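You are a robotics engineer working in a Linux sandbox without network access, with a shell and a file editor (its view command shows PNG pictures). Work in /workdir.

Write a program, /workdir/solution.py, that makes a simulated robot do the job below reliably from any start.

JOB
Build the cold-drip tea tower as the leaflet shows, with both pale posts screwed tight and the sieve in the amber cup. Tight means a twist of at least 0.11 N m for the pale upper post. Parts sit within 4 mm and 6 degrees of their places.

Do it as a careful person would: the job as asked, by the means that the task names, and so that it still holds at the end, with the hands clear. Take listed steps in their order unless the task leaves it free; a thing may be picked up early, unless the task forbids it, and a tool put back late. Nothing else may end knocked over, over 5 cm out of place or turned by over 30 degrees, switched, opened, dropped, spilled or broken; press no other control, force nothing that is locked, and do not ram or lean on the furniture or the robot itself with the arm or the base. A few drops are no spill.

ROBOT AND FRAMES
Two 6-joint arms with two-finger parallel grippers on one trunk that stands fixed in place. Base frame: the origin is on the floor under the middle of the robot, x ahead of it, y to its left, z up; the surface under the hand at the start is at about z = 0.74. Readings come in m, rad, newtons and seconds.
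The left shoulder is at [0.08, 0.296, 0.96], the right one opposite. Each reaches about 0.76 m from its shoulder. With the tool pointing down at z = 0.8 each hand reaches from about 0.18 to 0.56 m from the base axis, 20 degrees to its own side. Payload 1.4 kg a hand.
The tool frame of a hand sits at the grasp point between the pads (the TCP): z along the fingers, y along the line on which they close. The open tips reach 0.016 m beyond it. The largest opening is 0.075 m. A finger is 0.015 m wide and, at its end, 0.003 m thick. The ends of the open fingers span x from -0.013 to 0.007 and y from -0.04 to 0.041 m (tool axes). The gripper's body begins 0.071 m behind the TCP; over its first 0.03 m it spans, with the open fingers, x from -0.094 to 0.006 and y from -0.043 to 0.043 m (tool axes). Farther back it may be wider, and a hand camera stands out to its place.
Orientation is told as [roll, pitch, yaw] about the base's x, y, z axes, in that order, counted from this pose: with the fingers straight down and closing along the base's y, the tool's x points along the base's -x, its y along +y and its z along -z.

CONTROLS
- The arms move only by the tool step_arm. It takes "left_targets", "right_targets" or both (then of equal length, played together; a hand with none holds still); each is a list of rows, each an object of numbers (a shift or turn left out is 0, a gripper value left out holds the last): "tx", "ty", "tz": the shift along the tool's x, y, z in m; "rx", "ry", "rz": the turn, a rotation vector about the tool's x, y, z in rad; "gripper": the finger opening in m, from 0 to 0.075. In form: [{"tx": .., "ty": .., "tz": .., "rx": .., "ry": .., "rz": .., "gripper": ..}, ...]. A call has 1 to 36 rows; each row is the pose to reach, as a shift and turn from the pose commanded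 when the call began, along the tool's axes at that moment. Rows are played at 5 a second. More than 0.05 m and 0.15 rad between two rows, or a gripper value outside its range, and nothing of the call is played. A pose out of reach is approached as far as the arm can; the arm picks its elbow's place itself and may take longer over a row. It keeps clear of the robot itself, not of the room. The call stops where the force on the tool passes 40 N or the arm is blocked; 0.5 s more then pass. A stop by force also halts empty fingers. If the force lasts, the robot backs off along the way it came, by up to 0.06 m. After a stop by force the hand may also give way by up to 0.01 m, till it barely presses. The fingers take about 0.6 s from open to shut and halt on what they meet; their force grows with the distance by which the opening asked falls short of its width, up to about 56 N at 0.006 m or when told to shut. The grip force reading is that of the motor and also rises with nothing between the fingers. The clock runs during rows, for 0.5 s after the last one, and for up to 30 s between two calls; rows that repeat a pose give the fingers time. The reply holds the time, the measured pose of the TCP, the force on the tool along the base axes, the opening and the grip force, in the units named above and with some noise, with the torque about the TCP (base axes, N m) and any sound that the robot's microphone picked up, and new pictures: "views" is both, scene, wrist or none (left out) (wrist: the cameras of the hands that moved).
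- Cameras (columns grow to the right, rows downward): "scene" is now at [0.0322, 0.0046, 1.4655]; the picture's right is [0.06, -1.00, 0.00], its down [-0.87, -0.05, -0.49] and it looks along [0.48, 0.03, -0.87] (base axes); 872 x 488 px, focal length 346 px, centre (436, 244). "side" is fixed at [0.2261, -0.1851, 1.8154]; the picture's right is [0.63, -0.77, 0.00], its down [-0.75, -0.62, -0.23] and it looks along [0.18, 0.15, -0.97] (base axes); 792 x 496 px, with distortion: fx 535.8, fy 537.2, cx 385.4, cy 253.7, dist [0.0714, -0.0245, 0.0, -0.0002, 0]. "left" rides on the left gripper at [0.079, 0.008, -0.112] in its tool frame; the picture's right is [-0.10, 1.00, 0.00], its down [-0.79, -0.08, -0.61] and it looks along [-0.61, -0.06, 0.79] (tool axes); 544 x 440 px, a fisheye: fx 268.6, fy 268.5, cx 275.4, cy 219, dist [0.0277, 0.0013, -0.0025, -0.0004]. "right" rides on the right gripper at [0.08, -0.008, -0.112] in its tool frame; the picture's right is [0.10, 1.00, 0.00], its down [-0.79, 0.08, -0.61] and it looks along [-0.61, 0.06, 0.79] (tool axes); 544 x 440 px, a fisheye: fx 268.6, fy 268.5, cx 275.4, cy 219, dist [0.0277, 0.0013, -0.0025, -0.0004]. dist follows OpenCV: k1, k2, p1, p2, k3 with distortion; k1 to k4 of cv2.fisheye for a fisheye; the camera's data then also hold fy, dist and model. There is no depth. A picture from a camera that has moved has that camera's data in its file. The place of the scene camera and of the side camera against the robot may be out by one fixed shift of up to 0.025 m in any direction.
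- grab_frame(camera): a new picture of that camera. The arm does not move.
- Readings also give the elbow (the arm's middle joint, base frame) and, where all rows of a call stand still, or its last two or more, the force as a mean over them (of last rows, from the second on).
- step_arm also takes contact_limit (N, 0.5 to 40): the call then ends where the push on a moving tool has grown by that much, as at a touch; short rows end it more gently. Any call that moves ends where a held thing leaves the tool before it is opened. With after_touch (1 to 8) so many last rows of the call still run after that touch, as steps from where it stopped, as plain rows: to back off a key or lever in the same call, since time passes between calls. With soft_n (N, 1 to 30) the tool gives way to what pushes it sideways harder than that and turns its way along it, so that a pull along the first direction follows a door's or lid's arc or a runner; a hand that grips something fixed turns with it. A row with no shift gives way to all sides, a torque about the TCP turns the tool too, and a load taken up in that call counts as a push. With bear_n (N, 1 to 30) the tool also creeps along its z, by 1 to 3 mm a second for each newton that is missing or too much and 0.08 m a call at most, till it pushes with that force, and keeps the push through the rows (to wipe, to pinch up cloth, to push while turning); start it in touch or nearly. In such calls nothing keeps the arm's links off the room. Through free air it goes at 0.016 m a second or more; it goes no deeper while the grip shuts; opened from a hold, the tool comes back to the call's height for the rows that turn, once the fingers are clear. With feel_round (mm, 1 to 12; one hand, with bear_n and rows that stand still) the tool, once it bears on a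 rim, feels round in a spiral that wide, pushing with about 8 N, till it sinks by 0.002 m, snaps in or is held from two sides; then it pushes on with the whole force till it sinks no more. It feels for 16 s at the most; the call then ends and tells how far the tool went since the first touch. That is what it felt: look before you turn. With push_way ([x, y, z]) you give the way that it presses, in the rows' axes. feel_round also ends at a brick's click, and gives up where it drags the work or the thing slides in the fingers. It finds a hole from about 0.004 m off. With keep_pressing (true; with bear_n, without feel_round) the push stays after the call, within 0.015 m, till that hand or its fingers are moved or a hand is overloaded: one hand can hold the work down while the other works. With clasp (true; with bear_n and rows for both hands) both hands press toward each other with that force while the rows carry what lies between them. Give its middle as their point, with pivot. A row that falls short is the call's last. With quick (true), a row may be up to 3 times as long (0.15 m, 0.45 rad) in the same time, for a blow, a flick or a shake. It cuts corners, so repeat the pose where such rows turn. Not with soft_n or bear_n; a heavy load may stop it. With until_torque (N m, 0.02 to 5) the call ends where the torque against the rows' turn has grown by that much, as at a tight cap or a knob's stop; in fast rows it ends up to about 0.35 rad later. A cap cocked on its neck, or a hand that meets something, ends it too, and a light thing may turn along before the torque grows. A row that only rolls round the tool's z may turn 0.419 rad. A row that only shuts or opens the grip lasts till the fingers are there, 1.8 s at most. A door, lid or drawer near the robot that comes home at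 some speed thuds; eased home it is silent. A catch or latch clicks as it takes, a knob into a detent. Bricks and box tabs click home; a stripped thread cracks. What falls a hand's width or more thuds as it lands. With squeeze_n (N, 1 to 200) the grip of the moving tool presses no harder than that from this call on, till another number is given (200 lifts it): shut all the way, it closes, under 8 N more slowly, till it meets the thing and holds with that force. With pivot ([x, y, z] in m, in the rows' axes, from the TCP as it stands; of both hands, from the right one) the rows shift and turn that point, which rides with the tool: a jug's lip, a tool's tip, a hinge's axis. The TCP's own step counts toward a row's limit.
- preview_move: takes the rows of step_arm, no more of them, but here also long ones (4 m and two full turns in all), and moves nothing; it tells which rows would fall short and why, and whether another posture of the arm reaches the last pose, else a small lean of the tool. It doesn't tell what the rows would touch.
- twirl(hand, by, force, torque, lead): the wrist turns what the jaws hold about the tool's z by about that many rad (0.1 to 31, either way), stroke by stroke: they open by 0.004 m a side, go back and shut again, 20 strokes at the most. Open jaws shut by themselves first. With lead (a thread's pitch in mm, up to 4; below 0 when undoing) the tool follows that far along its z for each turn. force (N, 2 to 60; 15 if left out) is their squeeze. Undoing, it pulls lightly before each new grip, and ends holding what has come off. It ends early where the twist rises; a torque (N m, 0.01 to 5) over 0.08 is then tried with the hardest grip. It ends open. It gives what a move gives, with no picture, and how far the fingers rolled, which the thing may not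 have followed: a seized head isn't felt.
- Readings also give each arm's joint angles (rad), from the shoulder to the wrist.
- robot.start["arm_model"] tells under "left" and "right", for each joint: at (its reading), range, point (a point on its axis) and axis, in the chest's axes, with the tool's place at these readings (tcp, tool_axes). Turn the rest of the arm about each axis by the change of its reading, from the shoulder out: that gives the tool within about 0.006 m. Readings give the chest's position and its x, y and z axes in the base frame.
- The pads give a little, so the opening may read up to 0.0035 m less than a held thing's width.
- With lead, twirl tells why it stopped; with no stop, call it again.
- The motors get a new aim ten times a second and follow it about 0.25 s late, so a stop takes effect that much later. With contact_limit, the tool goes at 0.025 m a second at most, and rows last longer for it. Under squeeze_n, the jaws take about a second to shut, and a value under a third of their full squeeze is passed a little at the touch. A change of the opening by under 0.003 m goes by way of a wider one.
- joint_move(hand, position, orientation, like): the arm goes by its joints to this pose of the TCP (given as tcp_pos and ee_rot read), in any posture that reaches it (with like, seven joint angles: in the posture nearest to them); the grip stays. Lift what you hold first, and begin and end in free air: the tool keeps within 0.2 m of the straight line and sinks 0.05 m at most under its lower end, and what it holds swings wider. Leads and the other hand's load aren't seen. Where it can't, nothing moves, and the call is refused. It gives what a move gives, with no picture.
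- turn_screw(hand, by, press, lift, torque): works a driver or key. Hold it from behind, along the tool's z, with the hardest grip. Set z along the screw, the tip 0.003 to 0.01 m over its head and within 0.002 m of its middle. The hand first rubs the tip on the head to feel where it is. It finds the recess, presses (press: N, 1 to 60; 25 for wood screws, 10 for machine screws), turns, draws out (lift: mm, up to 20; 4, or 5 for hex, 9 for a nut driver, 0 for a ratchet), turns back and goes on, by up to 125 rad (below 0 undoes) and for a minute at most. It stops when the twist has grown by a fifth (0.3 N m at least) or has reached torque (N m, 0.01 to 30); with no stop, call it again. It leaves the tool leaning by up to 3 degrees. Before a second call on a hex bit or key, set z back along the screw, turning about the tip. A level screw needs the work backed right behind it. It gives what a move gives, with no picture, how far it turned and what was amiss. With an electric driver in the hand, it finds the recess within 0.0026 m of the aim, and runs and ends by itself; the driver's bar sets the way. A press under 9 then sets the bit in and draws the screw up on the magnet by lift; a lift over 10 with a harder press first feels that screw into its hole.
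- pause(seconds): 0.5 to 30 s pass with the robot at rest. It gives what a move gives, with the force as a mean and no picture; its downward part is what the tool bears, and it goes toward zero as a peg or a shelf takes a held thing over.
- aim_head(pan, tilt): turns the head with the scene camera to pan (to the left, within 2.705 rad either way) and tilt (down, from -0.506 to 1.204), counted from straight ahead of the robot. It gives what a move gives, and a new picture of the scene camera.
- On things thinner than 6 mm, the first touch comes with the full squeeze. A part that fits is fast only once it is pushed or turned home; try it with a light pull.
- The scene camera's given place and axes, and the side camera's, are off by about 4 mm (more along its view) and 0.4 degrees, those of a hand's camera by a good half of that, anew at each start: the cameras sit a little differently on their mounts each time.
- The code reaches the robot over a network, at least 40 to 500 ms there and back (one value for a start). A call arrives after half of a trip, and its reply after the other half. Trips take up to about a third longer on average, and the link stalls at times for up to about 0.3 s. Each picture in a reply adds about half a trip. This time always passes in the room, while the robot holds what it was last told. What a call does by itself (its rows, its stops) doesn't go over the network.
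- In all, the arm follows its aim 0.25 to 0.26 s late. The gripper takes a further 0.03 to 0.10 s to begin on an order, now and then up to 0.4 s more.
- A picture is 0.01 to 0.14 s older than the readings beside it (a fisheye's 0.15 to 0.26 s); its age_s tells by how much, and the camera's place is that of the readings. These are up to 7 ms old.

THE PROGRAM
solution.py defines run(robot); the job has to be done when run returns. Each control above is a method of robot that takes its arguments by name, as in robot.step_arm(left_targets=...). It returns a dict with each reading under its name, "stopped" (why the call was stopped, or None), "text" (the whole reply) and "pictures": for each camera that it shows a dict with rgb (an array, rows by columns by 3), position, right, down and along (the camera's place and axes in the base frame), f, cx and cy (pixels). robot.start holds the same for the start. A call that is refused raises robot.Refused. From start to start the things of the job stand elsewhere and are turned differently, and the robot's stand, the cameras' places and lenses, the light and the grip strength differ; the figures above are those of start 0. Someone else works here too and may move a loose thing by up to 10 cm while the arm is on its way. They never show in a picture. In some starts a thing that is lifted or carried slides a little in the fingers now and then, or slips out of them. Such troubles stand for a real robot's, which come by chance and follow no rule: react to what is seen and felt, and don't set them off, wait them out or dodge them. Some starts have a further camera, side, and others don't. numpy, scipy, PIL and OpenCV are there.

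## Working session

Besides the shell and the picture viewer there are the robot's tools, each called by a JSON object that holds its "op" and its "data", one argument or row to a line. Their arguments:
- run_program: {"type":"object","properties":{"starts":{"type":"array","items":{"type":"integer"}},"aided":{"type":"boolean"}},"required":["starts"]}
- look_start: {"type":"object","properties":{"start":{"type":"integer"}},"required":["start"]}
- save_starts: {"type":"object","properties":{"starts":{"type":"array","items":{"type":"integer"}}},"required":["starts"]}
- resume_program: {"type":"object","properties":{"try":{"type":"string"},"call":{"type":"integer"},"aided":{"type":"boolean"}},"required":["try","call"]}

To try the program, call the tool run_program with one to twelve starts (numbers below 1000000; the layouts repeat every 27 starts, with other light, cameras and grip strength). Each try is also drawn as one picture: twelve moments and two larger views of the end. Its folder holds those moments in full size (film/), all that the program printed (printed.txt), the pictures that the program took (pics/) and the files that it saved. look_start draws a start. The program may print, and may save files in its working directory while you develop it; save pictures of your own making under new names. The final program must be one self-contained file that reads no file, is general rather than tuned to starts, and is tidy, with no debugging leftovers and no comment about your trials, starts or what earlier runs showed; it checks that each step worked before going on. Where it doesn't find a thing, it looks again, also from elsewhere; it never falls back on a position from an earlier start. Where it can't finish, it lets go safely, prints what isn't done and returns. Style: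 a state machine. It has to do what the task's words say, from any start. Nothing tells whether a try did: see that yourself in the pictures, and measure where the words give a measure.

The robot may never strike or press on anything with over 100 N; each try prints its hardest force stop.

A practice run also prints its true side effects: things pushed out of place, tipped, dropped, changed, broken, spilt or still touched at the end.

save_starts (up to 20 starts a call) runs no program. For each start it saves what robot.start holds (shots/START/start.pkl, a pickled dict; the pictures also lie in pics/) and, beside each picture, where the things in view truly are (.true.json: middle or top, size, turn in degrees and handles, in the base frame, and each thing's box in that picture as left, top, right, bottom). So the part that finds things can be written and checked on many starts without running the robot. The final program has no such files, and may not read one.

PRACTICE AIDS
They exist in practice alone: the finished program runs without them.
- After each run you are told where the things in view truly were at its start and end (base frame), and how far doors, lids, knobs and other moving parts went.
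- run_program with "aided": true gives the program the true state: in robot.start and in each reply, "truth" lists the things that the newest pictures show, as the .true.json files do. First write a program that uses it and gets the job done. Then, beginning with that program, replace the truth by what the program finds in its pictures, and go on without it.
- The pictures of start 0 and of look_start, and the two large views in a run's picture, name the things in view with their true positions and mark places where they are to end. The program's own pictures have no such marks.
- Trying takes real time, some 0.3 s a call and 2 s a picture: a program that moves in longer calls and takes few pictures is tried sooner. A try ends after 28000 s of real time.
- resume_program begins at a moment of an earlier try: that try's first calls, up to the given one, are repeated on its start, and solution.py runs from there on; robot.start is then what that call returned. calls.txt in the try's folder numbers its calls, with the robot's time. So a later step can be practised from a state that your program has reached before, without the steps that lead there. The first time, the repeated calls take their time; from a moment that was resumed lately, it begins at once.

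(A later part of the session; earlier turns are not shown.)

```bash
cd /workdir; cat -n mod/g_skills.py
```

```text
     1	from f_motion import *
     2	
     3	# ---------------------------------------------------------------- looking for things and handling parts
     4	
     5	TOUCH = 12
     6	PITCH = 1.5 * MM / (2 * np.pi)
     7	TIGHT = 0.2
     8	LARGE = (PLINTH, BOARD, BOARD, LEAFLET, YOKE, YOKE, DARK_POST, DARK_POST)
     9	SMALL = (FLASK, CUP, PALE_POST, PALE_POST, BEAKER, SIEVE, LID)
    10	SWEEP = [np.array([x, y, TABLE]) for x in (0.33, 0.6) for y in (-0.32, 0, 0.32, 0.58)]
    11	
    12	
    13	class Skills:
    14	    """What the robot can do, each with its own checks; a check that fails raises Trouble."""
    15	
    16	    def __init__(self, robot):
    17	        self.scene = Scene(robot.start)
    18	        self.arms = Arms(robot, self.scene)
    19	        self.hands = list(self.scene.hands.values())
    20	        self.built, self.doubted, self.alarms, self.views = {}, {}, {}, []
    21	
    22	    def goal(self, step):
    23	        """Where a step's part belongs, going by where its supports are now."""
    24	        places = [self.built[name].world() @ step.at for name in step.on]
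    25	        if len(places) == 1:
    26	            return places[0]
    27	        a, b = (T[:3, 3] for T in places)
    28	        return shift(*(a + b) / 2) @ turn(2, np.arctan2(a[1] - b[1], a[0] - b[0]))
    29	
    30	    def loose(self):
    31	        """The parts that lie somewhere outside the tower."""
    32	        used = [*self.built.values(), *(hand.held for hand in self.hands)]
    33	        return [t for t in self.scene.placed() if t not in used and any(t.shape is step.shape for step in STEPS)]
    34	
    35	    # Looking
    36	
    37	    def doubt(self, thing, *hints):
    38	        """Notes that a thing has to be looked for, first where it was believed to be and at the hinted poses."""
    39	        self.doubted[thing] = [thing.world(), *hints] if thing.known() else list(hints)
    40	
    41	    def notice_moves(self, fits, limit):
    42	        """Raises Trouble if things that can be moved are in plain sight but don't show; once for a camera and a place."""
    43	        moved = []
    44	        for (thing, view), fit in fits.items():
    45	            where, key = thing.world()[:3, 3], (thing, view.camera)
    46	            if (thing in self.loose() or thing.shape is PLINTH) and fit.share > 0.55 \
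    47	                    and max(f.quality for (t, _), f in fits.items() if t is thing) < limit \
    48	                    and norm(self.alarms.get(key, 0) - where) > 0.008:
    49	                self.alarms[key] = where
    50	                self.doubt(thing)
    51	                moved.append(thing.name)
    52	        if moved:
    53	            raise Trouble(f"not where it was: {', '.join(moved)}")
    54	
    55	    def look(self, hands, wanted=()):
    56	        """Corrects the belief by what these hands see near them; gives the best fit of each wanted thing."""
    57	        self.views = self.arms.views([hand.camera for hand in hands])
    58	        eyes = np.array([hand.camera.world()[:3, 3] for hand in hands])
    59	        near = [t for t in self.scene.placed() if t not in wanted and not isinstance(t.parent, Hand)
    60	                and norm(eyes - t.world()[:3, 3]).min() < 0.35]
    61	        fits = self.scene.observe(self.views, near + list(wanted))
    62	        self.notice_moves(fits, 0.36)
    63	        return [max((fits[t, v].quality for v in self.views if (t, v) in fits), default=0) for t in wanted]
    64	
    65	    def glance(self):
    66	        """Checks from the head that things are still where they were."""
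    67	        belief = self.scene.belief
    68	        views = self.arms.views([self.scene.head])
    69	        before = belief.mean, belief.cov
    70	        fits = self.scene.observe(views, [self.built["plinth"]] + self.loose())
    71	        belief.mean, belief.cov = before
    72	        self.notice_moves(fits, 0.3)
    73	
    74	    def search(self):
    75	        """Looks for the doubted things in new pictures from all cameras, the large ones first from the head."""
    76	        scene = self.scene
    77	        views = self.arms.views([scene.head] + [hand.camera for hand in self.hands])
    78	        searches = [Search(scene, view) for view in views]
    79	
    80	        def seek(things, searches):
    81	            for thing in things:
    82	                if mount_fixture(scene, views, thing) if thing.shape in (RACK, STAND) \
    83	                        else find(scene, searches, thing, self.doubted[thing]):
    84	                    del self.doubted[thing]
    85	                else:
    86	                    self.doubt(thing, *self.doubted[thing][-2:])
    87	
    88	        for thing in self.doubted:
    89	            thing.base = None
    90	        if not self.built["plinth"].known():
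    91	            seek([t for t in self.doubted if t.shape in LARGE], searches[:1])
    92	        for view in views[1:]:
    93	            align(scene, view)
    94	        seek(sorted(self.doubted, key=lambda t: t.shape not in FIXTURES), searches)
    95	        scene.wall = max([scene.wall] + [middle(t.shape, t.world())[1] + 0.15 for t in self.loose() if t not in self.doubted])
    96	
    97	    def look_further(self, visited):
    98	        """Sends the free hands to new viewpoints, over doubted things or over the table; tells whether any are left."""
    99	        def fresh(spots):
   100	            return [spot for spot in spots if all(norm(spot - other) > 0.03 for other in visited)]
   101	
   102	        doubted = [t for t in self.doubted if t.shape not in (RACK, STAND)]
   103	        spots = fresh(middle(t.shape, t.world()) for t in doubted if t.known())
   104	        if len(spots) < len(doubted):
   105	            lately = [T[:3, 3] for t in doubted for T in self.doubted[t]] or [SWEEP[1]]
   106	            spots += sorted(fresh(SWEEP), key=lambda spot: cdist([spot], lately).min())
   107	        free = [hand for hand in self.hands if not hand.held]
   108	        for hand in free:
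   109	            for spot in spots:
   110	                if hand is min(free, key=lambda h: norm(shoulder(h.side) - spot)):
   111	                    visited.append(spot)
   112	                    if self.overlook(hand, spot):
   113	                        break
   114	        return bool(spots)
   115	
   116	    def overlook(self, hand, spot):
   117	        """Brings a hand's camera to see a spot from above; tells whether it could."""
   118	        points = spot + 0.03 * np.array([[0, 0, 0], [1, 0, 0], [-1, 0, 0], [0, 1, 0], [0, -1, 0], [0, 0, 1]])
   119	        places = viewpoints(self.scene, hand, points, lambda ways: -abs(ways[:, 2] - 0.8), (0.2, 0.32), HIGH)
   120	        return any(self.arms.try_travel(hand, q, OPEN) for q in places[:2])
   121	
   122	    def watch(self, hand, points, worker, poses):
   123	        """Brings a hand's camera to see points from the side, clear of where the worker is and will be."""
   124	        own = unit((poses[0] @ worker.camera.local())[:3, 3] - points.mean(0))
   125	        centres, radii = Space(self.scene, worker, worker.gap + 0.02).spheres(joints(worker.side, np.array(poses)))
   126	        reserved = [(centres.reshape(-1, 3), np.tile(radii, len(poses)))]
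   127	
   128	        def merit(ways):
   129	            return -abs(ways @ own) - 2 * abs(ways[:, 2] - 0.35)
   130	
   131	        places = viewpoints(self.scene, hand, points, merit, (0.13, 0.24), extra=reserved)
   132	        return any(self.arms.try_travel(hand, q, OPEN) for q in places[:3])
   133	
   134	    # Moving
   135	
   136	    def park(self, hand):
   137	        """Brings a hand to the side, from where its camera overlooks the table."""
   138	        side = SIDE[hand.side]
   139	        self.arms.travel(hand, joints(hand.side, tool_pose((0.26, 0.45 * side, 1.0), -0.45 * side, 0.4)))
   140	
   141	    def stow(self, hand):
   142	        side = SIDE[hand.side]
   143	        self.arms.travel(hand, joints(hand.side, tool_pose((0.24, 0.46 * side, 0.99), 0.5 * side)))
   144	
   145	    def go(self, hand, poses, gap=None, above=False):
   146	        """Travels to the first of the poses, or above it; the other hand makes way for all of them."""
   147	        other, q = self.scene.other(hand), joints(hand.side, np.array(poses))
   148	        if np.isnan(q).any():
   149	            raise Trouble("a pose is out of reach")
   150	        space = Space(self.scene, hand, gap or hand.gap + 0.02)
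   151	        centres, radii = space.spheres(np.vstack([np.linspace(hand.true_q(), q[0], 8)[2:], q]))
   152	        others, sizes = space.others
   153	        if (cdist(centres.reshape(-1, 3), others) - sizes - np.tile(radii, len(centres))[:, None]).min() < 0.035:
   154	            self.stow(other)
   155	        goal = Space(self.scene, hand, gap).climb(q[0]) if above else q[0]
   156	        if not self.arms.try_travel(hand, goal, gap):
   157	            self.stow(other)
   158	            self.arms.travel(hand, goal, gap)
   159	
   160	    def withdraw(self, hand):
   161	        """Gets a hand out of a tight spot: up if it holds a part, else open and back along its fingers."""
   162	        if not hand.held and hand.gap < OPEN - 0.01:
   163	            self.arms.grip(hand, opening(hand.gap))
   164	        space, T = Space(self.scene, hand, hand.gap), hand.world()
   165	        if space.clearance(hand.true_q()) < 0.01:
   166	            back = np.linspace(0.01, 0.045 if hand.held else BACK_OFF, 6)
   167	            way = shift(z=back) @ T if hand.held else T @ shift(z=-back)
   168	            way = way[np.logical_and.accumulate(joint_room(joints(hand.side, way)) > 0.01)]
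   169	            if len(way):
   170	                self.arms.line(hand, way[space.clearance(joints(hand.side, way)).argmax()], 0.008)
   171	
   172	    # Handling
   173	
   174	    def pick_up(self, plan):
   175	        """Approaches a part under the eye of the hand's camera, grips it and lifts it."""
   176	        hand, part, arms, gap = plan.hand, plan.part, self.arms, opening(plan.width)
   177	
   178	        def tool(back):
   179	            return part.world() @ plan.grasp @ shift(z=-back)
   180	
   181	        self.go(hand, [tool(BACK_OFF), tool(0)], gap, above=True)
   182	        self.glance()
   183	        for backs in ((BACK_OFF,), (0.03,), (0.008, 0.0)):
   184	            ribbed = part.shape in (DARK_POST, PALE_POST) and backs[0] == BACK_OFF
   185	            part.loosen(spread(1, 0.5, 0.2, 1) + unsure((0, 0, 0), (0, 0, 8 * ribbed)), part.world())
   186	            quality, = self.look([hand], [part])
   187	            log("approach", backs[0], quality, between(tool(0), hand.world()))
   188	            if quality < GOOD_FIT and backs[0] < BACK_OFF:
   189	                self.doubt(part)
   190	                raise Trouble(f"the {part.name} does not show")
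   191	            if not np.isfinite(access(self.scene, hand, part, part.world(), tool(0)[None], plan.width, 0.0)[0]):
   192	                raise Trouble(f"the way to the {part.name} is not free")
   193	            for back in backs:
   194	                if arms.line(hand, tool(back), **({"contact_limit": 1.5 * TOUCH} if back < 0.03 else {})):
   195	                    self.doubt(part)
   196	                    raise Trouble(f"the hand met something on its way to the {part.name}")
   197	        miss = between(tool(0), hand.world()) * [1, 0, 1, 0, 1, 0]
   198	        arms.grip(hand, 0, part.shape.squeeze)
   199	        if abs(hand.gap - plan.width) > 0.005:
   200	            self.doubt(part)
   201	            raise Trouble(f"the {part.name} is not between the fingers")
   202	        part.put(hand.world() @ inv(plan.grasp @ twist(miss)), unsure((1.2, 0.3, 1.2), (0.7, 2, 0.7)), hand, hand.world())
   203	        part.loosen(spread(0, 0, 0, 2))
   204	        hand.held = part
   205	        if arms.line(hand, shift(z=LIFT) @ hand.world(), 0.008):
   206	            raise Trouble(f"the {part.name} does not come up")
   207	        self.look([hand])
   208	        quality = self.find_in_hand(hand)
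   209	        log("held", hand.gap, quality, between(plan.grasp, inv(part.local())))
   210	
   211	    def find_in_hand(self, hand):
   212	        """Sees in the last views how a part sits in the fingers, where it may have slid; gives the quality of the fit."""
   213	        part, belief = hand.held, self.scene.belief
   214	        T, before, options = part.world(), (part.base, belief.mean, belief.cov), []
   215	        square = part.shape is DARK_POST
   216	        for slide, spin in [(1, 0), (6, 0)] + [(1, 45 * DEG)] * square:
   217	            part.base, belief.mean, belief.cov = before[0], before[1].copy(), before[2].copy()
   218	            if spin:
   219	                part.put(T @ turn(2, spin), spread(1, 1, 1, 2), hand)
   220	            part.loosen(unsure((slide, 0.2, slide), (0.3 * slide, 2 * slide, 0.3 * slide)), hand.world())
   221	            fits = self.scene.observe(self.views, [part])
   222	            quality = np.mean([fit.quality for fit in fits.values()] or 0)
   223	            options.append((quality - 0.04 * (slide > 1) - 0.03 * (spin > 0), part.base, belief.mean, belief.cov))
   224	        log("in hand", [option[0] for option in options])
   225	        quality, part.base, belief.mean, belief.cov = max(options, key=lambda option: option[0])
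   226	        return quality
   227	
   228	    def place(self, hand, step, watched=True):
   229	        """Lowers the part in a hand into a step's place; gives the hands whose cameras see it."""
   230	        part, arms, other, entry = hand.held, self.arms, self.scene.other(hand), step.entry
   231	        rating, way = delivery(self.scene, hand, self.goal(step), entry + 0.02)
   232	        if not np.isfinite(rating):
   233	            raise Trouble(f"the {part.name} can't be put down as it is held")
   234	
   235	        def tool(height):
   236	            return self.goal(step) @ shift(z=height) @ way @ inv(part.local())
   237	
   238	        def miss():
   239	            return between(self.goal(step) @ way, part.world())
   240	
   241	        poses = [tool(entry + 0.022), tool(0), tool(0) @ shift(z=-BACK_OFF)]
   242	        self.go(hand, poses)
   243	        points = apply(self.goal(step) @ shift(z=entry / 2), part.shape.curves[::10, :3] * [1, 1, 0.3])
   244	        eyes = [hand, other] if watched and self.watch(other, points, hand, poses) else [hand]
   245	        supports = [self.built[name] for name in step.on]
   246	        for attempt in range(4):
   247	            self.look(eyes, supports)
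   248	            self.find_in_hand(hand)
   249	            if not np.isfinite(access(self.scene, hand, part, self.goal(step) @ way, tool(0)[None], hand.gap, entry)[0]):
   250	                raise Trouble(f"the {part.name} has slid in the fingers")
   251	            arms.line(hand, tool(entry + 0.007), 0.005)
   252	            part.loosen(unsure((1, 0.1, 1), (0.3, 2, 0.3)), hand.world())
   253	            fits = self.look(eyes, supports + [part])
   254	            for k in range(5):
   255	                arms.line(hand, tool(entry + 0.0025), 0.005)
   256	                if norm(miss()[:2]) + 0.03 * norm(miss()[3:]) < 1.1 * MM:
   257	                    break
   258	            log("above", fits, k, miss())
   259	            for height in np.linspace(entry + 0.0025, 0.5 * MM, int(entry / 0.007) + 2)[1:]:
   260	                stopped = arms.line(hand, tool(height), 0.003, contact_limit=TOUCH)
   261	                log("down", height * 1e3, miss(), stopped, hand.force[2])
   262	                if stopped or miss()[2] > height + 3 * MM:
   263	                    break
   264	            part.loosen(unsure((1.5, 0.2, 1.5), (0.5, 2, 0.5)), hand.world())
   265	            self.built["plinth"].loosen(spread(0.5, 0, 0, 0.3))
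   266	            fits = self.look(eyes, supports + [part])
   267	            log("seated", fits, miss())
   268	            if miss()[2] < max(3 * MM, entry / 3):
   269	                return eyes
   270	            arms.line(hand, shift(z=entry + 0.012 - miss()[2]) @ hand.world(), 0.005)
   271	        raise Trouble(f"the {part.name} does not go in")
   272	
   273	    def release(self, hand, support=None):
   274	        """Lets go of a part and backs away from it."""
   275	        part, hand.held = hand.held, None
   276	        part.attach(support).loosen(spread(1, 1.5, 1.5, 2))
   277	        self.arms.grip(hand, opening(hand.gap))
   278	        self.arms.line(hand, hand.world() @ shift(z=-BACK_OFF))
   279	
   280	    def tighten(self, post):
   281	        """Turns a post down its stud, stroke by stroke, until the twist has stopped two strokes in a row."""
   282	        arms, dark = self.arms, post.parent
   283	        rating, hand, grasp, angle = stroke_plan(self.scene, post)
   284	        log("screw", hand.side, rating, angle / DEG, lean(grasp @ pose(DOWN, np.zeros(3))) / DEG)
   285	        if not np.isfinite(rating):
   286	            raise Trouble("no hand can turn the pale post")
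   287	        gap, shares = opening(post.shape.widths[0]), np.linspace(0, 1, int(angle / 0.105) + 2)
   288	        sweep = shift(z=-shares * angle * PITCH) @ turn(2, -shares * angle) @ grasp
   289	        facing, stops = turn(2, heading(post.world())), 0
   290	
   291	        def axis():
   292	            return shift(*post.world()[:3, 3]) @ facing
   293	
   294	        def height():
   295	            post.loosen(spread(0.5, 0.5, 0.5, 5))
   296	            fits = self.look([hand], [dark, post])
   297	            log("post", fits, between(dark.world(), post.world()))
   298	            if fits[1] < GOOD_FIT:
   299	                self.doubt(post)
   300	                raise Trouble("the pale post does not show on its stud")
   301	            return between(dark.world(), post.world())[2] - SCREWED_DOWN
   302	
   303	        self.go(hand, [axis() @ grasp @ shift(z=-BACK_OFF), *axis() @ sweep[::3]], gap)
   304	        self.look([hand], [dark, post])
   305	        arms.line(hand, axis() @ grasp @ shift(z=-0.015))
   306	        for stroke in range(int(5.5 * 2 * np.pi / angle) + 2):
   307	            if stroke % 3 == 0 and not stops:
   308	                height()
   309	                arms.line(hand, axis() @ grasp)
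   310	            stopped = arms.follow(hand, joints(hand.side, axis() @ sweep[1:]), 0, True, until_torque=TIGHT, squeeze_n=25)
   311	            turned = -heading(inv(axis()) @ hand.world() @ inv(grasp) @ turn(2, angle / 2)) + angle / 2
   312	            log("stroke", turned / DEG, hand.torque[2], hand.gap, stopped)
   313	            if hand.gap < EMPTY or stopped and "torque" not in stopped:
   314	                raise Trouble(f"a stroke on the pale post went wrong ({stopped})")
   315	            stops = stops + 1 if stopped else 0
   316	            post.put(post.world() @ shift(z=-turned * PITCH) @ turn(2, wrap(-turned, np.pi / 4)), spread(0.3, 0.3, 0.3, 2), dark)
   317	            if stopped:
   318	                arms.grip(hand, gap)
   319	            if stops == 2:
   320	                break
   321	            arms.follow(hand, joints(hand.side, axis() @ sweep[shares * angle < turned][::-1]), gap, not stopped)
   322	        arms.line(hand, hand.world() @ shift(z=-BACK_OFF))
   323	        if stops < 2 or height() > 1.5 * MM:
   324	            raise Trouble("the pale post is not screwed down")
```

```bash
cd /workdir; cat -n mod/h_states.py; cat -n mod/f_motion.py
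```

```text
     1	from g_skills import *
     2	
     3	# ---------------------------------------------------------------- the state machine
     4	
     5	State = enum.Enum("State", "START SURVEY CHOOSE TAKE DELIVER SET_ASIDE INSPECT SCREW RECOVER GIVE_UP FINISH DONE")
     6	PATIENCE = 14
     7	ROOMY = -2.5
     8	# Until the leaflet is found, the hands keep out of the far side of the table.
     9	UNSEEN = Shape("unseen", opaque=False).solid(740, 1010, half=(150, 400), at=(730, -150))
    10	
    11	
    12	class Job(Skills):
    13	    """Each state is the method of the same name, which gives the next state."""
    14	
    15	    def __init__(self, robot):
    16	        super().__init__(robot)
    17	        self.todo, self.failures, self.eyes = list(STEPS), 0, []
    18	        self.plan = self.stopover = self.trouble = None
    19	
    20	    def run(self):
    21	        state = State.START
    22	        while state is not State.DONE:
    23	            log("STATE", state.name, self.todo and self.todo[0].name)
    24	            try:
    25	                state = getattr(self, state.name.lower())()
    26	            except (Trouble, ValueError) as trouble:
    27	                self.trouble, self.failures = trouble, self.failures + 1
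    28	                log("TROUBLE", repr(trouble))
    29	                state = State.RECOVER if self.failures < PATIENCE else State.GIVE_UP
    30	
    31	    def holder(self):
    32	        return next((hand for hand in self.hands if hand.held), None)
    33	
    34	    def start(self):
    35	        """Calibrates the hands' cameras and takes up the lookout."""
    36	        scene = self.scene
    37	        for hand in self.hands:
    38	            scene.find_mount(hand, View(self.arms.robot.start["pictures"][hand.side], hand.camera))
    39	        for shape in (*LARGE, RACK, STAND, *SMALL):
    40	            self.doubt(scene.add(shape.name, shape))
    41	        self.built["plinth"] = scene.things[0]
    42	        scene.add("unseen", UNSEEN).put(np.eye(4), spread(0, 0, 0, 0))
    43	        picture = self.arms.call("aim_head", pan=0.08, tilt=1.0)["pictures"]["scene"]
    44	        scene.head.put(picture_pose(picture), spread(14, 14, 0.5, 0.5))
    45	        for hand in self.hands:
    46	            self.park(hand)
    47	        return State.SURVEY
    48	
    49	    def survey(self):
    50	        """Looks for the doubted things, from further and nearer viewpoints as long as some are left."""
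    51	        scene, visited = self.scene, []
    52	        while self.doubted:
    53	            self.search()
    54	            if any(t.shape is LEAFLET for t in scene.placed()):
    55	                scene.things = [t for t in scene.things if t.shape is not UNSEEN]
    56	            if len(visited) > 14 or not self.look_further(visited):
    57	                break
    58	        self.doubted.clear()
    59	        if not self.built["plinth"].known():
    60	            self.doubt(self.built["plinth"])
    61	            self.failures += PATIENCE // 2
    62	            raise Trouble("the plinth is not to be found")
    63	        return State.DELIVER if self.holder() else State.CHOOSE
    64	
    65	    def choose(self):
    66	        """Picks the part, the hand and the grasp for the next step, by way of a stopover if need be."""
    67	        if not self.todo:
    68	            return State.FINISH
    69	        step, scene = self.todo[0], self.scene
    70	        if step.name in self.built:
    71	            return State.SCREW
    72	        self.glance()
    73	        goal, rise = self.goal(step), step.entry + 0.02
    74	        parts = [t for t in self.loose() if t.shape is step.shape]
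    75	        if not parts:
    76	            for thing in scene.things:
    77	                if not thing.known():
    78	                    self.doubt(thing)
    79	            self.failures += PATIENCE // 3
    80	            raise Trouble(f"the {step.name} is not to be found")
    81	        for part in parts:
    82	            if norm(middle(part.shape, part.world()) - middle(part.shape, goal)) < 0.03:
    83	                parts = [part]
    84	                if self.sits(part, step):
    85	                    return self.accept(part, step)
    86	        options = [take_option(scene, hand, part, part.world(), 0.03 * self.failures) for part in parts for hand in self.hands]
    87	        self.plan, self.stopover = max((transfer(scene, o, goal, rise) for o in options), key=lambda plan: plan.rating), None
    88	        rating = self.plan.rating
    89	        if rating < ROOMY:
    90	            option = max(options, key=lambda option: option.ratings.max())
    91	            for T in free_places(scene, self.built["plinth"], option.part, 24):
    92	                plan = transfer(scene, option, T, 0.02)
    93	                if plan.rating > rating + 1 and (total := plan.rating + onward(scene, plan.part, T, goal, rise)) > rating:
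    94	                    self.plan, self.stopover, rating = plan, T, total
    95	        log("plan", self.plan.hand.side, rating, lean(self.plan.grasp @ pose(DOWN, np.zeros(3))) / DEG, self.plan.width, self.stopover is not None)
    96	        if not np.isfinite(rating):
    97	            for part in parts:
    98	                self.doubt(part)
    99	            raise Trouble(f"no grasp brings the {step.name} to its place")
   100	        return State.TAKE
   101	
   102	    def take(self):
   103	        self.pick_up(self.plan)
   104	        return State.DELIVER
   105	
   106	    def deliver(self):
   107	        """Puts the held part in its place in the tower, if it is held so that it can go there."""
   108	        hand, step = self.holder(), self.todo[0]
   109	        rating, _ = delivery(self.scene, hand, self.goal(step), step.entry + 0.02)
   110	        if self.stopover is not None or not np.isfinite(rating) or self.failures % 4 == 3:
   111	            return State.SET_ASIDE
   112	        self.eyes = self.place(hand, step)
   113	        self.release(hand, self.built[step.on[0]])
   114	        return State.INSPECT
   115	
   116	    def set_aside(self):
   117	        """Puts the held part down where it can be taken in a better way."""
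   118	        hand, step, plinth = self.holder(), self.todo[0], self.built["plinth"]
   119	        part, places = hand.held, [self.stopover] if self.stopover is not None else []
   120	        self.stopover = None
   121	        if not places or not np.isfinite(delivery(self.scene, hand, places[0], 0.02)[0]):
   122	            rated = [(delivery(self.scene, hand, T, 0.02)[0], T) for T in free_places(self.scene, plinth, part, 100)]
   123	            rated = [(rating + max(onward(self.scene, part, T, self.goal(step), step.entry + 0.02), -9), T)
   124	                     for rating, T in sorted(rated, key=lambda pair: -pair[0])[:12]]
   125	            places = [T for rating, T in sorted(rated, key=lambda pair: -pair[0]) if np.isfinite(rating)]
   126	        if not places:
   127	            raise Trouble(f"there is no place to put down the {part.name}")
   128	        self.eyes = self.place(hand, Step("stopover", part.shape, ("plinth",), inv(plinth.world()) @ places[0], 0.0), False)
   129	        self.release(hand)
   130	        return State.INSPECT
   131	
   132	    def inspect(self):
   133	        """Sees where the part has come to rest."""
   134	        part, step = self.plan.part, self.todo[0]
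   135	        quality, = self.look(self.eyes, [part])
   136	        log("inspect", quality, between(self.goal(step), part.world()))
   137	        if quality < GOOD_FIT:
   138	            self.doubt(part)
   139	            raise Trouble(f"the {part.name} does not show where it was put")
   140	        return self.accept(part, step) if self.sits(part, step) else State.CHOOSE
   141	
   142	    def sits(self, part, step):
   143	        """Whether a part is in a step's place; a pale post may also be screwed down some way."""
   144	        miss = inv(self.goal(step)) @ part.world()
   145	        turned = abs(wrap(heading(miss), 2 * np.pi / part.shape.fold)) if part.shape.fold < WAYS else 0
   146	        lowest = -8 * MM if part.shape is PALE_POST else -2.6 * MM
   147	        return norm(miss[:2, 3]) < 3.2 * MM and lowest < miss[2, 3] < 2.6 * MM and max(lean(miss), turned) < 4 * DEG
   148	
   149	    def accept(self, part, step):
   150	        self.built[step.name] = part.attach(self.built[step.on[0]])
   151	        return State.SCREW if step.shape is PALE_POST else self.advance()
   152	
   153	    def advance(self):
   154	        print(f"done: {self.todo.pop(0).name}")
   155	        self.failures = 0
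   156	        return State.CHOOSE
   157	
   158	    def screw(self):
   159	        self.tighten(self.built[self.todo[0].name])
   160	        return self.advance()
   161	
   162	    def recover(self):
   163	        """Waits for things to come to rest, notes a part that has left the fingers and gets the hands free."""
   164	        print(f"trouble: {self.trouble}")
   165	        self.arms.call("pause", seconds=2.0)
   166	        if self.todo and self.built.get(self.todo[0].name) in self.doubted:
   167	            del self.built[self.todo[0].name]
   168	        for hand in self.hands:
   169	            if hand.held and hand.gap < EMPTY:
   170	                part, hand.held, self.stopover = hand.held, None, None
   171	                self.doubt(part, self.goal(self.todo[0]))
   172	                part.base = part.parent = None
   173	            self.withdraw(hand)
   174	        if hand := self.holder():
   175	            self.look([hand])
   176	            self.find_in_hand(hand)
   177	        return State.SURVEY
   178	
   179	    def give_up(self):
   180	        """Puts down what is held and takes the hands away."""
   181	        print(f"not done: {', '.join(step.name for step in self.todo) or 'clearing the hands'} ({self.trouble})")
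   182	        for action in (self.recover, lambda: self.holder() and self.set_aside(), self.finish):
   183	            with contextlib.suppress(Trouble, ValueError):
   184	                action()
   185	        return State.DONE
   186	
   187	    def finish(self):
   188	        for hand in self.hands:
   189	            self.stow(hand)
   190	        return State.DONE
   191	
   192	
   193	def run(robot):
   194	    Job(robot).run()
     1	from e_plan import *
     2	
     3	# ---------------------------------------------------------------- moving and looking
     4	
     5	ROW_KEYS = ("tx", "ty", "tz", "rx", "ry", "rz")
     6	EMPTY = 0.003
     7	FRICTION = np.array([0.03, 0.12, 0.05, 0.5, 0.4, 0.4]) * DEG
     8	
     9	
    10	class Trouble(Exception):
    11	    """A step did not go as it should."""
    12	
    13	
    14	def subdivide(side, q):
    15	    """Rows of joint angles from the first of q through the others, in strides that the robot accepts."""
    16	    rows = []
    17	    for a, b in zip(q, q[1:]):
    18	        poses = links(side, np.linspace(a, b, 11))[-1]
    19	        strides = between(poses[:-1], poses[1:])
    20	        n = int(10 * max(norm(strides[:, :3]).max() / 0.038, norm(strides[:, 3:]).max() / 0.12)) + 1
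    21	        rows += list(np.linspace(a, b, n + 1)[1:])
    22	    return rows
    23	
    24	
    25	class Arms:
    26	    """Moves the hands to true poses in the room and takes pictures."""
    27	
    28	    def __init__(self, robot, scene):
    29	        self.robot, self.scene, self.reply, self.adrift = robot, scene, robot.start, set()
    30	
    31	    def call(self, control, **arguments):
    32	        try:
    33	            self.reply = getattr(self.robot, control)(**arguments)
    34	        except self.robot.Refused as refusal:
    35	            raise Trouble(f"a move was refused ({refusal})") from None
    36	        for hand in self.scene.hands.values():
    37	            hand.note(self.reply)
    38	        return self.reply
    39	
    40	    def play(self, hand, commands, gap=None, **options):
    41	        """Plays commanded poses as rows; gives why that stopped early, or None."""
    42	        stopped, hands = None, self.scene.hands.values()
    43	        while len(commands) and not stopped:
    44	            now, commands = np.array(commands[:36]), commands[36:]
    45	            rows = [dict(zip(ROW_KEYS, map(float, row))) for row in between(hand.command, now)]
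    46	            rows = rows if gap is None else [dict(row, gripper=float(gap)) for row in rows]
    47	            reply = self.call("step_arm", **{hand.side + "_targets": rows}, **options)
    48	            stopped = reply["stopped"] or next((key for key in reply if "out of reach" in key), None)
    49	            hand.command = now[-1]
    50	        if stopped:
    51	            for each in hands:
    52	                each.command = each.read
    53	                self.adrift.add(each.side)
    54	        for each in hands:
    55	            if each.held and (each.gap < EMPTY or "left the tool" in (stopped or "")):
    56	                raise Trouble(f"the {each.held.name} slipped")
    57	        return stopped
    58	
    59	    def anchor(self, hand):
    60	        """After a stop the commanded pose is known only roughly; a joint move on the spot sets it anew."""
    61	        if hand.side in self.adrift:
    62	            here, side = hand.read, hand.side
    63	            self.adrift.remove(side)
    64	            with contextlib.suppress(Trouble):
    65	                self.call("joint_move", hand=side, position=list(self.reply[side + "_tcp_pos"]),
    66	                          orientation=list(self.reply[side + "_ee_rot"]), like=list(self.reply[side + "_joint angles"]))
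    67	                hand.command = here
    68	
    69	    def follow(self, hand, q, gap=None, grip_first=False, **options):
    70	        """Plays true joint angles as rows, leading each joint by its friction in the way that it turns."""
    71	        if np.isnan(q).any():
    72	            raise Trouble("a pose is out of reach")
    73	        self.anchor(hand)
    74	        lead = np.nan_to_num(joints(hand.side, hand.command) - hand.q)
    75	        lead, last, rows = np.clip(lead, -FRICTION - 0.3 * DEG, FRICTION + 0.3 * DEG), hand.q, []
    76	        for row in subdivide(hand.side, np.vstack([hand.q, hand.reading(q)])):
    77	            lead = lead + (FRICTION * np.sign(row - last) - lead) * np.minimum(abs(row - last) / (0.3 * DEG), 1)
    78	            rows.append(row + lead)
    79	            last = row
    80	        commands = [hand.command] * grip_first + list(links(hand.side, np.array(rows + rows[-1:]))[-1])
    81	        return self.play(hand, commands, gap, **options)
    82	
    83	    def line(self, hand, T, step=0.012, gap=None, **options):
    84	        """Goes straight to a true pose; gives why that stopped early, or None."""
    85	        way = between(hand.world(), T)
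    86	        n = int(max(norm(way[:3]) / step, norm(way[3:]) / 0.1)) + 1
    87	        poses = hand.world() @ twist(np.arange(1, n + 1)[:, None] / n * way)
    88	        return self.follow(hand, joints(hand.side, poses), gap, **options)
    89	
    90	    def creep(self, hand, move):
    91	        """Shifts the command a little in the room's axes, so that what friction holds back adds up."""
    92	        self.anchor(hand)
    93	        return self.play(hand, [shift(*move) @ hand.command] * 2)
    94	
    95	    def try_travel(self, hand, q, gap=None):
    96	        """Goes to true joint angles by a route that is clear of everything; tells whether there was one."""
    97	        route = Space(self.scene, hand, max(gap or 0, hand.gap)).route(q)
    98	        if route is None:
    99	            return False
   100	        rows = []
   101	        for a, b in zip(route, route[1:]):
   102	            length = abs(b - a).max()
   103	            if length > 0.005:
   104	                ease = (b - a) * min(0.04 / length, 0.3)
   105	                rows += [a + ease, b - ease, b]
   106	        stopped = self.follow(hand, np.array(rows or [q]), gap)
   107	        if stopped:
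   108	            raise Trouble(f"a move was cut short ({stopped})")
   109	        return True
   110	
   111	    def travel(self, hand, q, gap=None):
   112	        if not self.try_travel(hand, q, gap):
   113	            raise Trouble("there is no clear way")
   114	
   115	    def grip(self, hand, gap, squeeze=None):
   116	        return self.play(hand, [hand.command], gap, **({"squeeze_n": squeeze} if squeeze else {}))
   117	
   118	    def views(self, cameras):
   119	        """New pictures from these cameras, with the arms at rest."""
   120	        self.call("pause", seconds=0.5)
   121	        for hand in self.scene.hands.values():
   122	            hand.drift()
   123	        return [View(self.robot.grab_frame(camera=c.name)["pictures"][c.name], c) for c in cameras]
```

```bash
cd /workdir; cat mod/a_geometry.py mod/c_belief.py
```

```text
import collections
import contextlib
import enum
import functools
import itertools

import cv2
import numpy as np
from scipy.spatial.distance import cdist
from scipy.spatial.transform import Rotation

# ---------------------------------------------------------------- poses and kinematics

TABLE = 0.74
MM, DEG = 0.001, np.pi / 180
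SIDE = {"left": 1.0, "right": -1.0}
DOWN = np.diag([-1.0, 1.0, -1.0])
UP = np.array([0.0, 0.0, 1.0])
UPPER_ARM, FOREARM, FOREARM_BEND = 0.264, np.hypot(0.245, 0.06), np.arctan2(0.06, 0.245)
JOINT_AXES = (2, 1, 1, 1, 0, 2)
JOINT_LOW = np.array([-1.9, -1.45, 0.25, -1.49, -1.49, -2.01])
JOINT_HIGH = np.array([1.9, 2.0, 2.95, 1.49, 1.49, 2.01])
RANDOM = np.random.default_rng(0)


def log(*words):
    pass


def norm(v):
    return np.sqrt((v * v).sum(-1))


def unit(v):
    v = np.asarray(v, float)
    return v / (norm(v)[..., None] + 1e-12)


def pose(R, p):
    R, p = np.asarray(R, float), np.asarray(p, float)
    T = np.zeros(np.broadcast_shapes(R.shape[:-2], p.shape[:-1]) + (4, 4))
    T[..., :3, :3], T[..., :3, 3], T[..., 3, 3] = R, p, 1
    return T


def turn(axis, angle):
    """The pose that turns about a coordinate axis (0, 1 or 2)."""
    angle = np.asarray(angle, float)
    T = np.zeros(angle.shape + (4, 4))
    i, j = (axis + 1) % 3, (axis + 2) % 3
    T[..., axis, axis] = T[..., 3, 3] = 1
    T[..., i, i] = T[..., j, j] = np.cos(angle)
    T[..., j, i], T[..., i, j] = np.sin(angle), -np.sin(angle)
    return T


def shift(x=0.0, y=0.0, z=0.0):
    return pose(np.eye(3), np.stack(np.broadcast_arrays(x, y, z), -1))


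def inv(T):
    Rt = np.swapaxes(T[..., :3, :3], -1, -2)
    return pose(Rt, -(Rt @ T[..., :3, 3:])[..., 0])


def apply(T, points):
    """Points (n, 3) under one pose or a stack of poses."""
    return points @ np.swapaxes(T[..., :3, :3], -1, -2) + T[..., None, :3, 3]


def twist(v):
    """The pose with shift v[:3] and rotation vector v[3:]."""
    return pose(Rotation.from_rotvec(v[..., 3:]).as_matrix(), v[..., :3])


def between(A, B):
    """Shift and rotation vector from pose A to pose B, in A's axes."""
    D = inv(A) @ B
    return np.concatenate([D[..., :3, 3], Rotation.from_matrix(D[..., :3, :3]).as_rotvec()], -1)


def nudge(T, v):
    """T shifted by v[:3] and turned by v[3:] about its own origin, both in the outer axes."""
    return pose(twist(v)[..., :3, :3] @ T[:3, :3], T[:3, 3] + v[..., :3])


def adjoint(R, p):
    """Maps a twist given in axes R at point p to the outer axes and origin."""
    A = np.zeros((6, 6))
    A[:3, :3] = A[3:, 3:] = R
    A[:3, 3:] = np.cross(p, R.T).T
    return A


def lean(T):
    """The angle between a pose's z axis and the vertical."""
    return np.arccos(np.clip(T[..., 2, 2], -1, 1))


def heading(T):
    return np.arctan2(T[..., 1, 0], T[..., 0, 0])


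def upright(T):
    return shift(*T[:3, 3]) @ turn(2, heading(T))


def wrap(angle, period=2 * np.pi):
    return (angle + period / 2) % period - period / 2


def tool_pose(point, azimuth=0.0, tilt=0.0, spin=0.0):
    """The tool at a point, leaning by tilt from straight down so that it points along azimuth."""
    return pose(np.eye(3), point) @ turn(2, azimuth) @ turn(1, -tilt) @ turn(2, spin) @ pose(DOWN, np.zeros(3))


def shoulder(side):
    return np.array([0.06, 0.3 * SIDE[side], 0.96])


def links(side, q):
    """The frames of the six links and of the tool for joint angles q."""
    offsets = (shoulder(side), (0.02, 0, 0), (0, 0, UPPER_ARM), (0.245, 0, 0.06), (0, 0, -0.074), (0, 0, 0))
    angles = q - np.array([0, 0, np.pi / 2, np.pi / 2, 0, 0])
    T, frames = np.eye(4), []
    for k in range(6):
        T = T @ shift(*offsets[k]) @ turn(JOINT_AXES[k], angles[..., k])
        frames.append(T)
    return frames + [T @ pose(DOWN, (-0.044, 0, -0.1663))]


def jacobian(side, q):
    """The tool's twist in the room by each joint's turn."""
    frames = links(side, q)[:6]
    axes = np.array([frame[:3, axis] for frame, axis in zip(frames, JOINT_AXES)])
    return np.c_[np.cross([frame[:3, 3] for frame in frames], axes), axes].T


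def joints(side, T):
    """Joint angles for tool poses, with NaN where a pose is out of reach."""
    R = T[..., :3, :3]
    wrist = T[..., :3, 3] + R @ np.array([-0.044, 0, -0.1663]) - shoulder(side)
    swing = np.arctan2(wrist[..., 1], wrist[..., 0])
    M = turn(2, -swing)[..., :3, :3] @ R @ DOWN
    pitch = np.arctan2(M[..., 0, 2], M[..., 2, 2])
    r = np.hypot(wrist[..., 0], wrist[..., 1]) + 0.074 * np.sin(pitch) - 0.02
    z = wrist[..., 2] + 0.074 * np.cos(pitch)
    c = (r * r + z * z - UPPER_ARM ** 2 - FOREARM ** 2) / (2 * UPPER_ARM * FOREARM)
    bend = np.arccos(np.where(abs(c) <= 1, c, np.nan))
    lift = np.arctan2(r, z) - np.arctan2(FOREARM * np.sin(bend), UPPER_ARM + FOREARM * np.cos(bend))
    elbow = bend + FOREARM_BEND
    return np.stack([swing, lift, elbow, pitch - lift - elbow + np.pi, -np.arcsin(np.clip(M[..., 1, 2], -1, 1)),
                     np.arctan2(M[..., 1, 0], M[..., 1, 1])], -1)


def joint_room(q):
    """The least angle left to a joint's end or to the stretched elbow; negative out of reach."""
    room = np.minimum((q - JOINT_LOW).min(-1), (JOINT_HIGH - q).min(-1))
    return np.nan_to_num(np.minimum(room, 0.5 * (q[..., 2] - FOREARM_BEND - 0.3)), nan=-1.0)
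from b_parts import *

# ---------------------------------------------------------------- what the program believes


class Belief:
    """A joint Gaussian over the corrections of all things, hands and cameras."""

    def __init__(self):
        self.mean, self.cov = np.zeros(0), np.zeros((0, 0))

    def add(self, cov):
        n, k = len(self.mean), len(cov)
        self.mean, self.cov = np.pad(self.mean, (0, k)), np.pad(self.cov, (0, k))
        self.cov[n:, n:] = cov
        return slice(n, n + k)

    def derive(self, slot, G):
        """Makes the error of a part of the state G times the error of the whole."""
        self.cov[slot] = G @ self.cov
        self.cov[:, slot] = self.cov @ G.T

    def fade(self, slot, keep, sigmas):
        """Lets a part of the state drift toward zero mean and these sigmas."""
        self.mean[slot] *= keep
        self.cov[slot] *= keep[:, None]
        self.cov[:, slot] *= keep
        self.cov[slot, slot] += np.diag((1 - keep ** 2) * sigmas ** 2)


def unsure(shifts, turns):
    """The covariance of a pose that is unsure by these mm and degrees along and about its axes."""
    return np.diag(np.square(np.r_[np.array(shifts) * MM, np.array(turns) * DEG]) + 1e-12)


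def spread(across, height, tilt, yaw):
    return unsure((across, across, height), (tilt, tilt, yaw))


class Body:
    """A rigid thing or a camera: a pose in its parent's frame (or the room's) with an unsure correction."""

    def __init__(self, belief, name, shape=None):
        self.belief, self.name, self.shape = belief, name, shape
        self.slot = belief.add(np.zeros((6, 6)))
        self.base, self.parent = None, None

    def put(self, T, cov, parent=None, frame=None, motion=None):
        """Sets the pose in the room anew; from now on the body moves with its parent.

        Besides cov, the pose has the errors of the parent or else those that a motion tells.
        """
        self.base, self.parent = (inv(parent.world()) @ T if parent else T), parent
        self.belief.mean[self.slot] = 0
        shared = parent.motion() if parent else np.zeros((6, len(self.belief.mean)))
        self.belief.derive(self.slot, np.linalg.solve(self.own_motion(), (shared if motion is None else motion) - shared))
        self.loosen(cov, frame)
        return self

    def attach(self, parent):
        """Lets the body move with another parent, or with none, from where it is."""
        return self.put(self.world(), np.zeros((6, 6)), parent, motion=self.motion())

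    def loosen(self, cov, frame=None):
        """Makes the pose less sure, by a covariance in the given frame or in the room's axes."""
        frame = shift(*self.world()[:3, 3]) if frame is None else frame
        A = np.linalg.solve(self.own_motion(), adjoint(frame[:3, :3], frame[:3, 3]))
        self.belief.cov[self.slot, self.slot] += A @ cov @ A.T

    def known(self):
        return self.base is not None and (not isinstance(self.parent, Body) or self.parent.known())

    def local(self):
        return nudge(self.base, self.belief.mean[self.slot])

    def world(self):
        return self.parent.world() @ self.local() if self.parent else self.local()

    def own_motion(self):
        return adjoint(self.parent.world()[:3, :3] if self.parent else np.eye(3), self.world()[:3, 3])

    def motion(self):
        """How the body's twist in the room depends on the state."""
        A = self.parent.motion() if self.parent else np.zeros((6, len(self.belief.mean)))
        A[:, self.slot] += self.own_motion()
        return A


class Hand:
    """An arm's readings and how its true joints differ from them: by offsets, by sag and by play."""

    USUAL_PLACE, USUAL_ERROR = np.array([0.33, 0.3, 0.9]), unsure((6, 6, 4.5), (2, 2.3, 3))
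    SAG, SAG_SIGMA = np.array([0.07, 0.15, 0.3]) * DEG, np.array([0.04, 0.12, 0.4]) * DEG
    PLAY = np.array([0.15, 0.12, 0.15, 0.4, 0.4, 0.25]) * DEG
    MASSES = ((1, (0, 0, 0.132), 1.47), (2, (0.12, 0, 0.05), 0.98), (3, (0, 0, -0.05), 0.47),
              (4, (0, 0, -0.02), 0.4), (5, (0, 0, -0.08), 0.7))

    def __init__(self, belief, side, reply):
        self.belief, self.side, self.held = belief, side, None
        place = self.USUAL_PLACE * [1, SIDE[side], 1]
        usual = joints(side, tool_pose(place))
        to_joints = np.linalg.inv(adjoint(np.eye(3), -place) @ jacobian(side, usual))
        self.offset = belief.add(to_joints @ self.USUAL_ERROR @ to_joints.T)
        self.sag, self.play = belief.add(np.diag(self.SAG_SIGMA ** 2)), belief.add(np.diag(self.PLAY ** 2))
        self.usual_loads = self.loads(usual)
        self.note(reply)
        self.seen_at, self.command = self.q, self.read
        mount = inv(self.read) @ picture_pose(reply["pictures"][side])
        self.pads = [Body(belief, "finger", FINGER) for _ in range(2)]
        self.camera = Body(belief, side).put(self.world() @ mount, spread(2.5, 2.5, 0.3, 0.3), self)

    def note(self, reply):
        rotation = Rotation.from_euler("xyz", reply[self.side + "_ee_rot"]).as_matrix()
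        self.read = pose(rotation @ DOWN, reply[self.side + "_tcp_pos"])
        self.q = joints(self.side, self.read)
        self.gap = reply[self.side + "_finger_gap"]

    def drift(self):
        """The play in the joints changes as they move, and what was learnt of their offsets holds less well."""
        keep = 0.97 * np.exp(-abs(self.q - self.seen_at) / 0.1)
        self.belief.fade(self.play, keep, self.PLAY)
        self.belief.cov[self.offset, self.offset] += np.diag((1 - keep) * (0.2 * self.PLAY) ** 2)
        self.seen_at = self.q

    def loads(self, q):
        """The torques of the arm's weight on its three pitching joints."""
        frames = links(self.side, q)
        torques = np.zeros(q.shape[:-1] + (3,))
        for j, (k, centre, mass) in itertools.product((1, 2, 3), self.MASSES):
            if k >= j:
                lever = apply(frames[k], np.array([centre]))[..., 0, :] - frames[j][..., :3, 3]
                torques[..., j - 1] += 9.81 * mass * (lever * frames[0][..., :3, 0]).sum(-1)
        return torques

    def error(self, q):
        mean = self.belief.mean
        error = np.zeros(q.shape) + mean[self.offset] + mean[self.play]
        error[..., 1:4] += (self.SAG + mean[self.sag]) * (self.loads(q) - self.usual_loads)
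        return error

    def true_q(self):
        return self.q + self.error(self.q)

    def world(self):
        return links(self.side, self.true_q())[-1]

    def reading(self, q):
        """The joint readings at which the true joints are at q."""
        return q - self.error(q - self.error(q))

    def motion(self):
        J, A = jacobian(self.side, self.true_q()), np.zeros((6, len(self.belief.mean)))
        A[:, self.offset], A[:, self.play], A[:, self.sag] = J, J, J[:, 1:4] * (self.loads(self.q) - self.usual_loads)
        return A

    def finger_poses(self, T):
        return [T @ np.diag([1.0, k, 1.0, 1.0]) @ shift(y=self.gap / 2) for k in (1, -1)]

    def screens(self, T):
        """What the gripper hides with the tool at pose T, as shapes with their poses and margins."""
        return [(PALM, T, MM)] + [(FINGER, finger, 1.5 * MM) for finger in self.finger_poses(T)]

    def balls(self, q, gap=None):
        """Centres and radii of spheres on the arm at true joints q; the fingers' too if a gap is given."""
        frames = links(self.side, q)
        groups = [(k, np.array(balls) * MM) for k, balls in ARM_BALLS.items()]
        groups.append((6, np.array([CAMERA_BALL]) * [1, SIDE[self.side], 1, 1] * MM))
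        if gap is not None:
            groups += [(6, (FINGER.spheres + [0, gap / 2, 0, 0]) * [1, k, 1, 1]) for k in (1, -1)]
        return (np.concatenate([apply(frames[k], balls[:, :3]) for k, balls in groups], -2),
                np.concatenate([balls[:, 3] for _, balls in groups]))


def picture_pose(picture):
    u, _, v = np.linalg.svd(np.c_[picture["right"], picture["down"], picture["along"]])
    return pose(u @ v, picture["position"])
```

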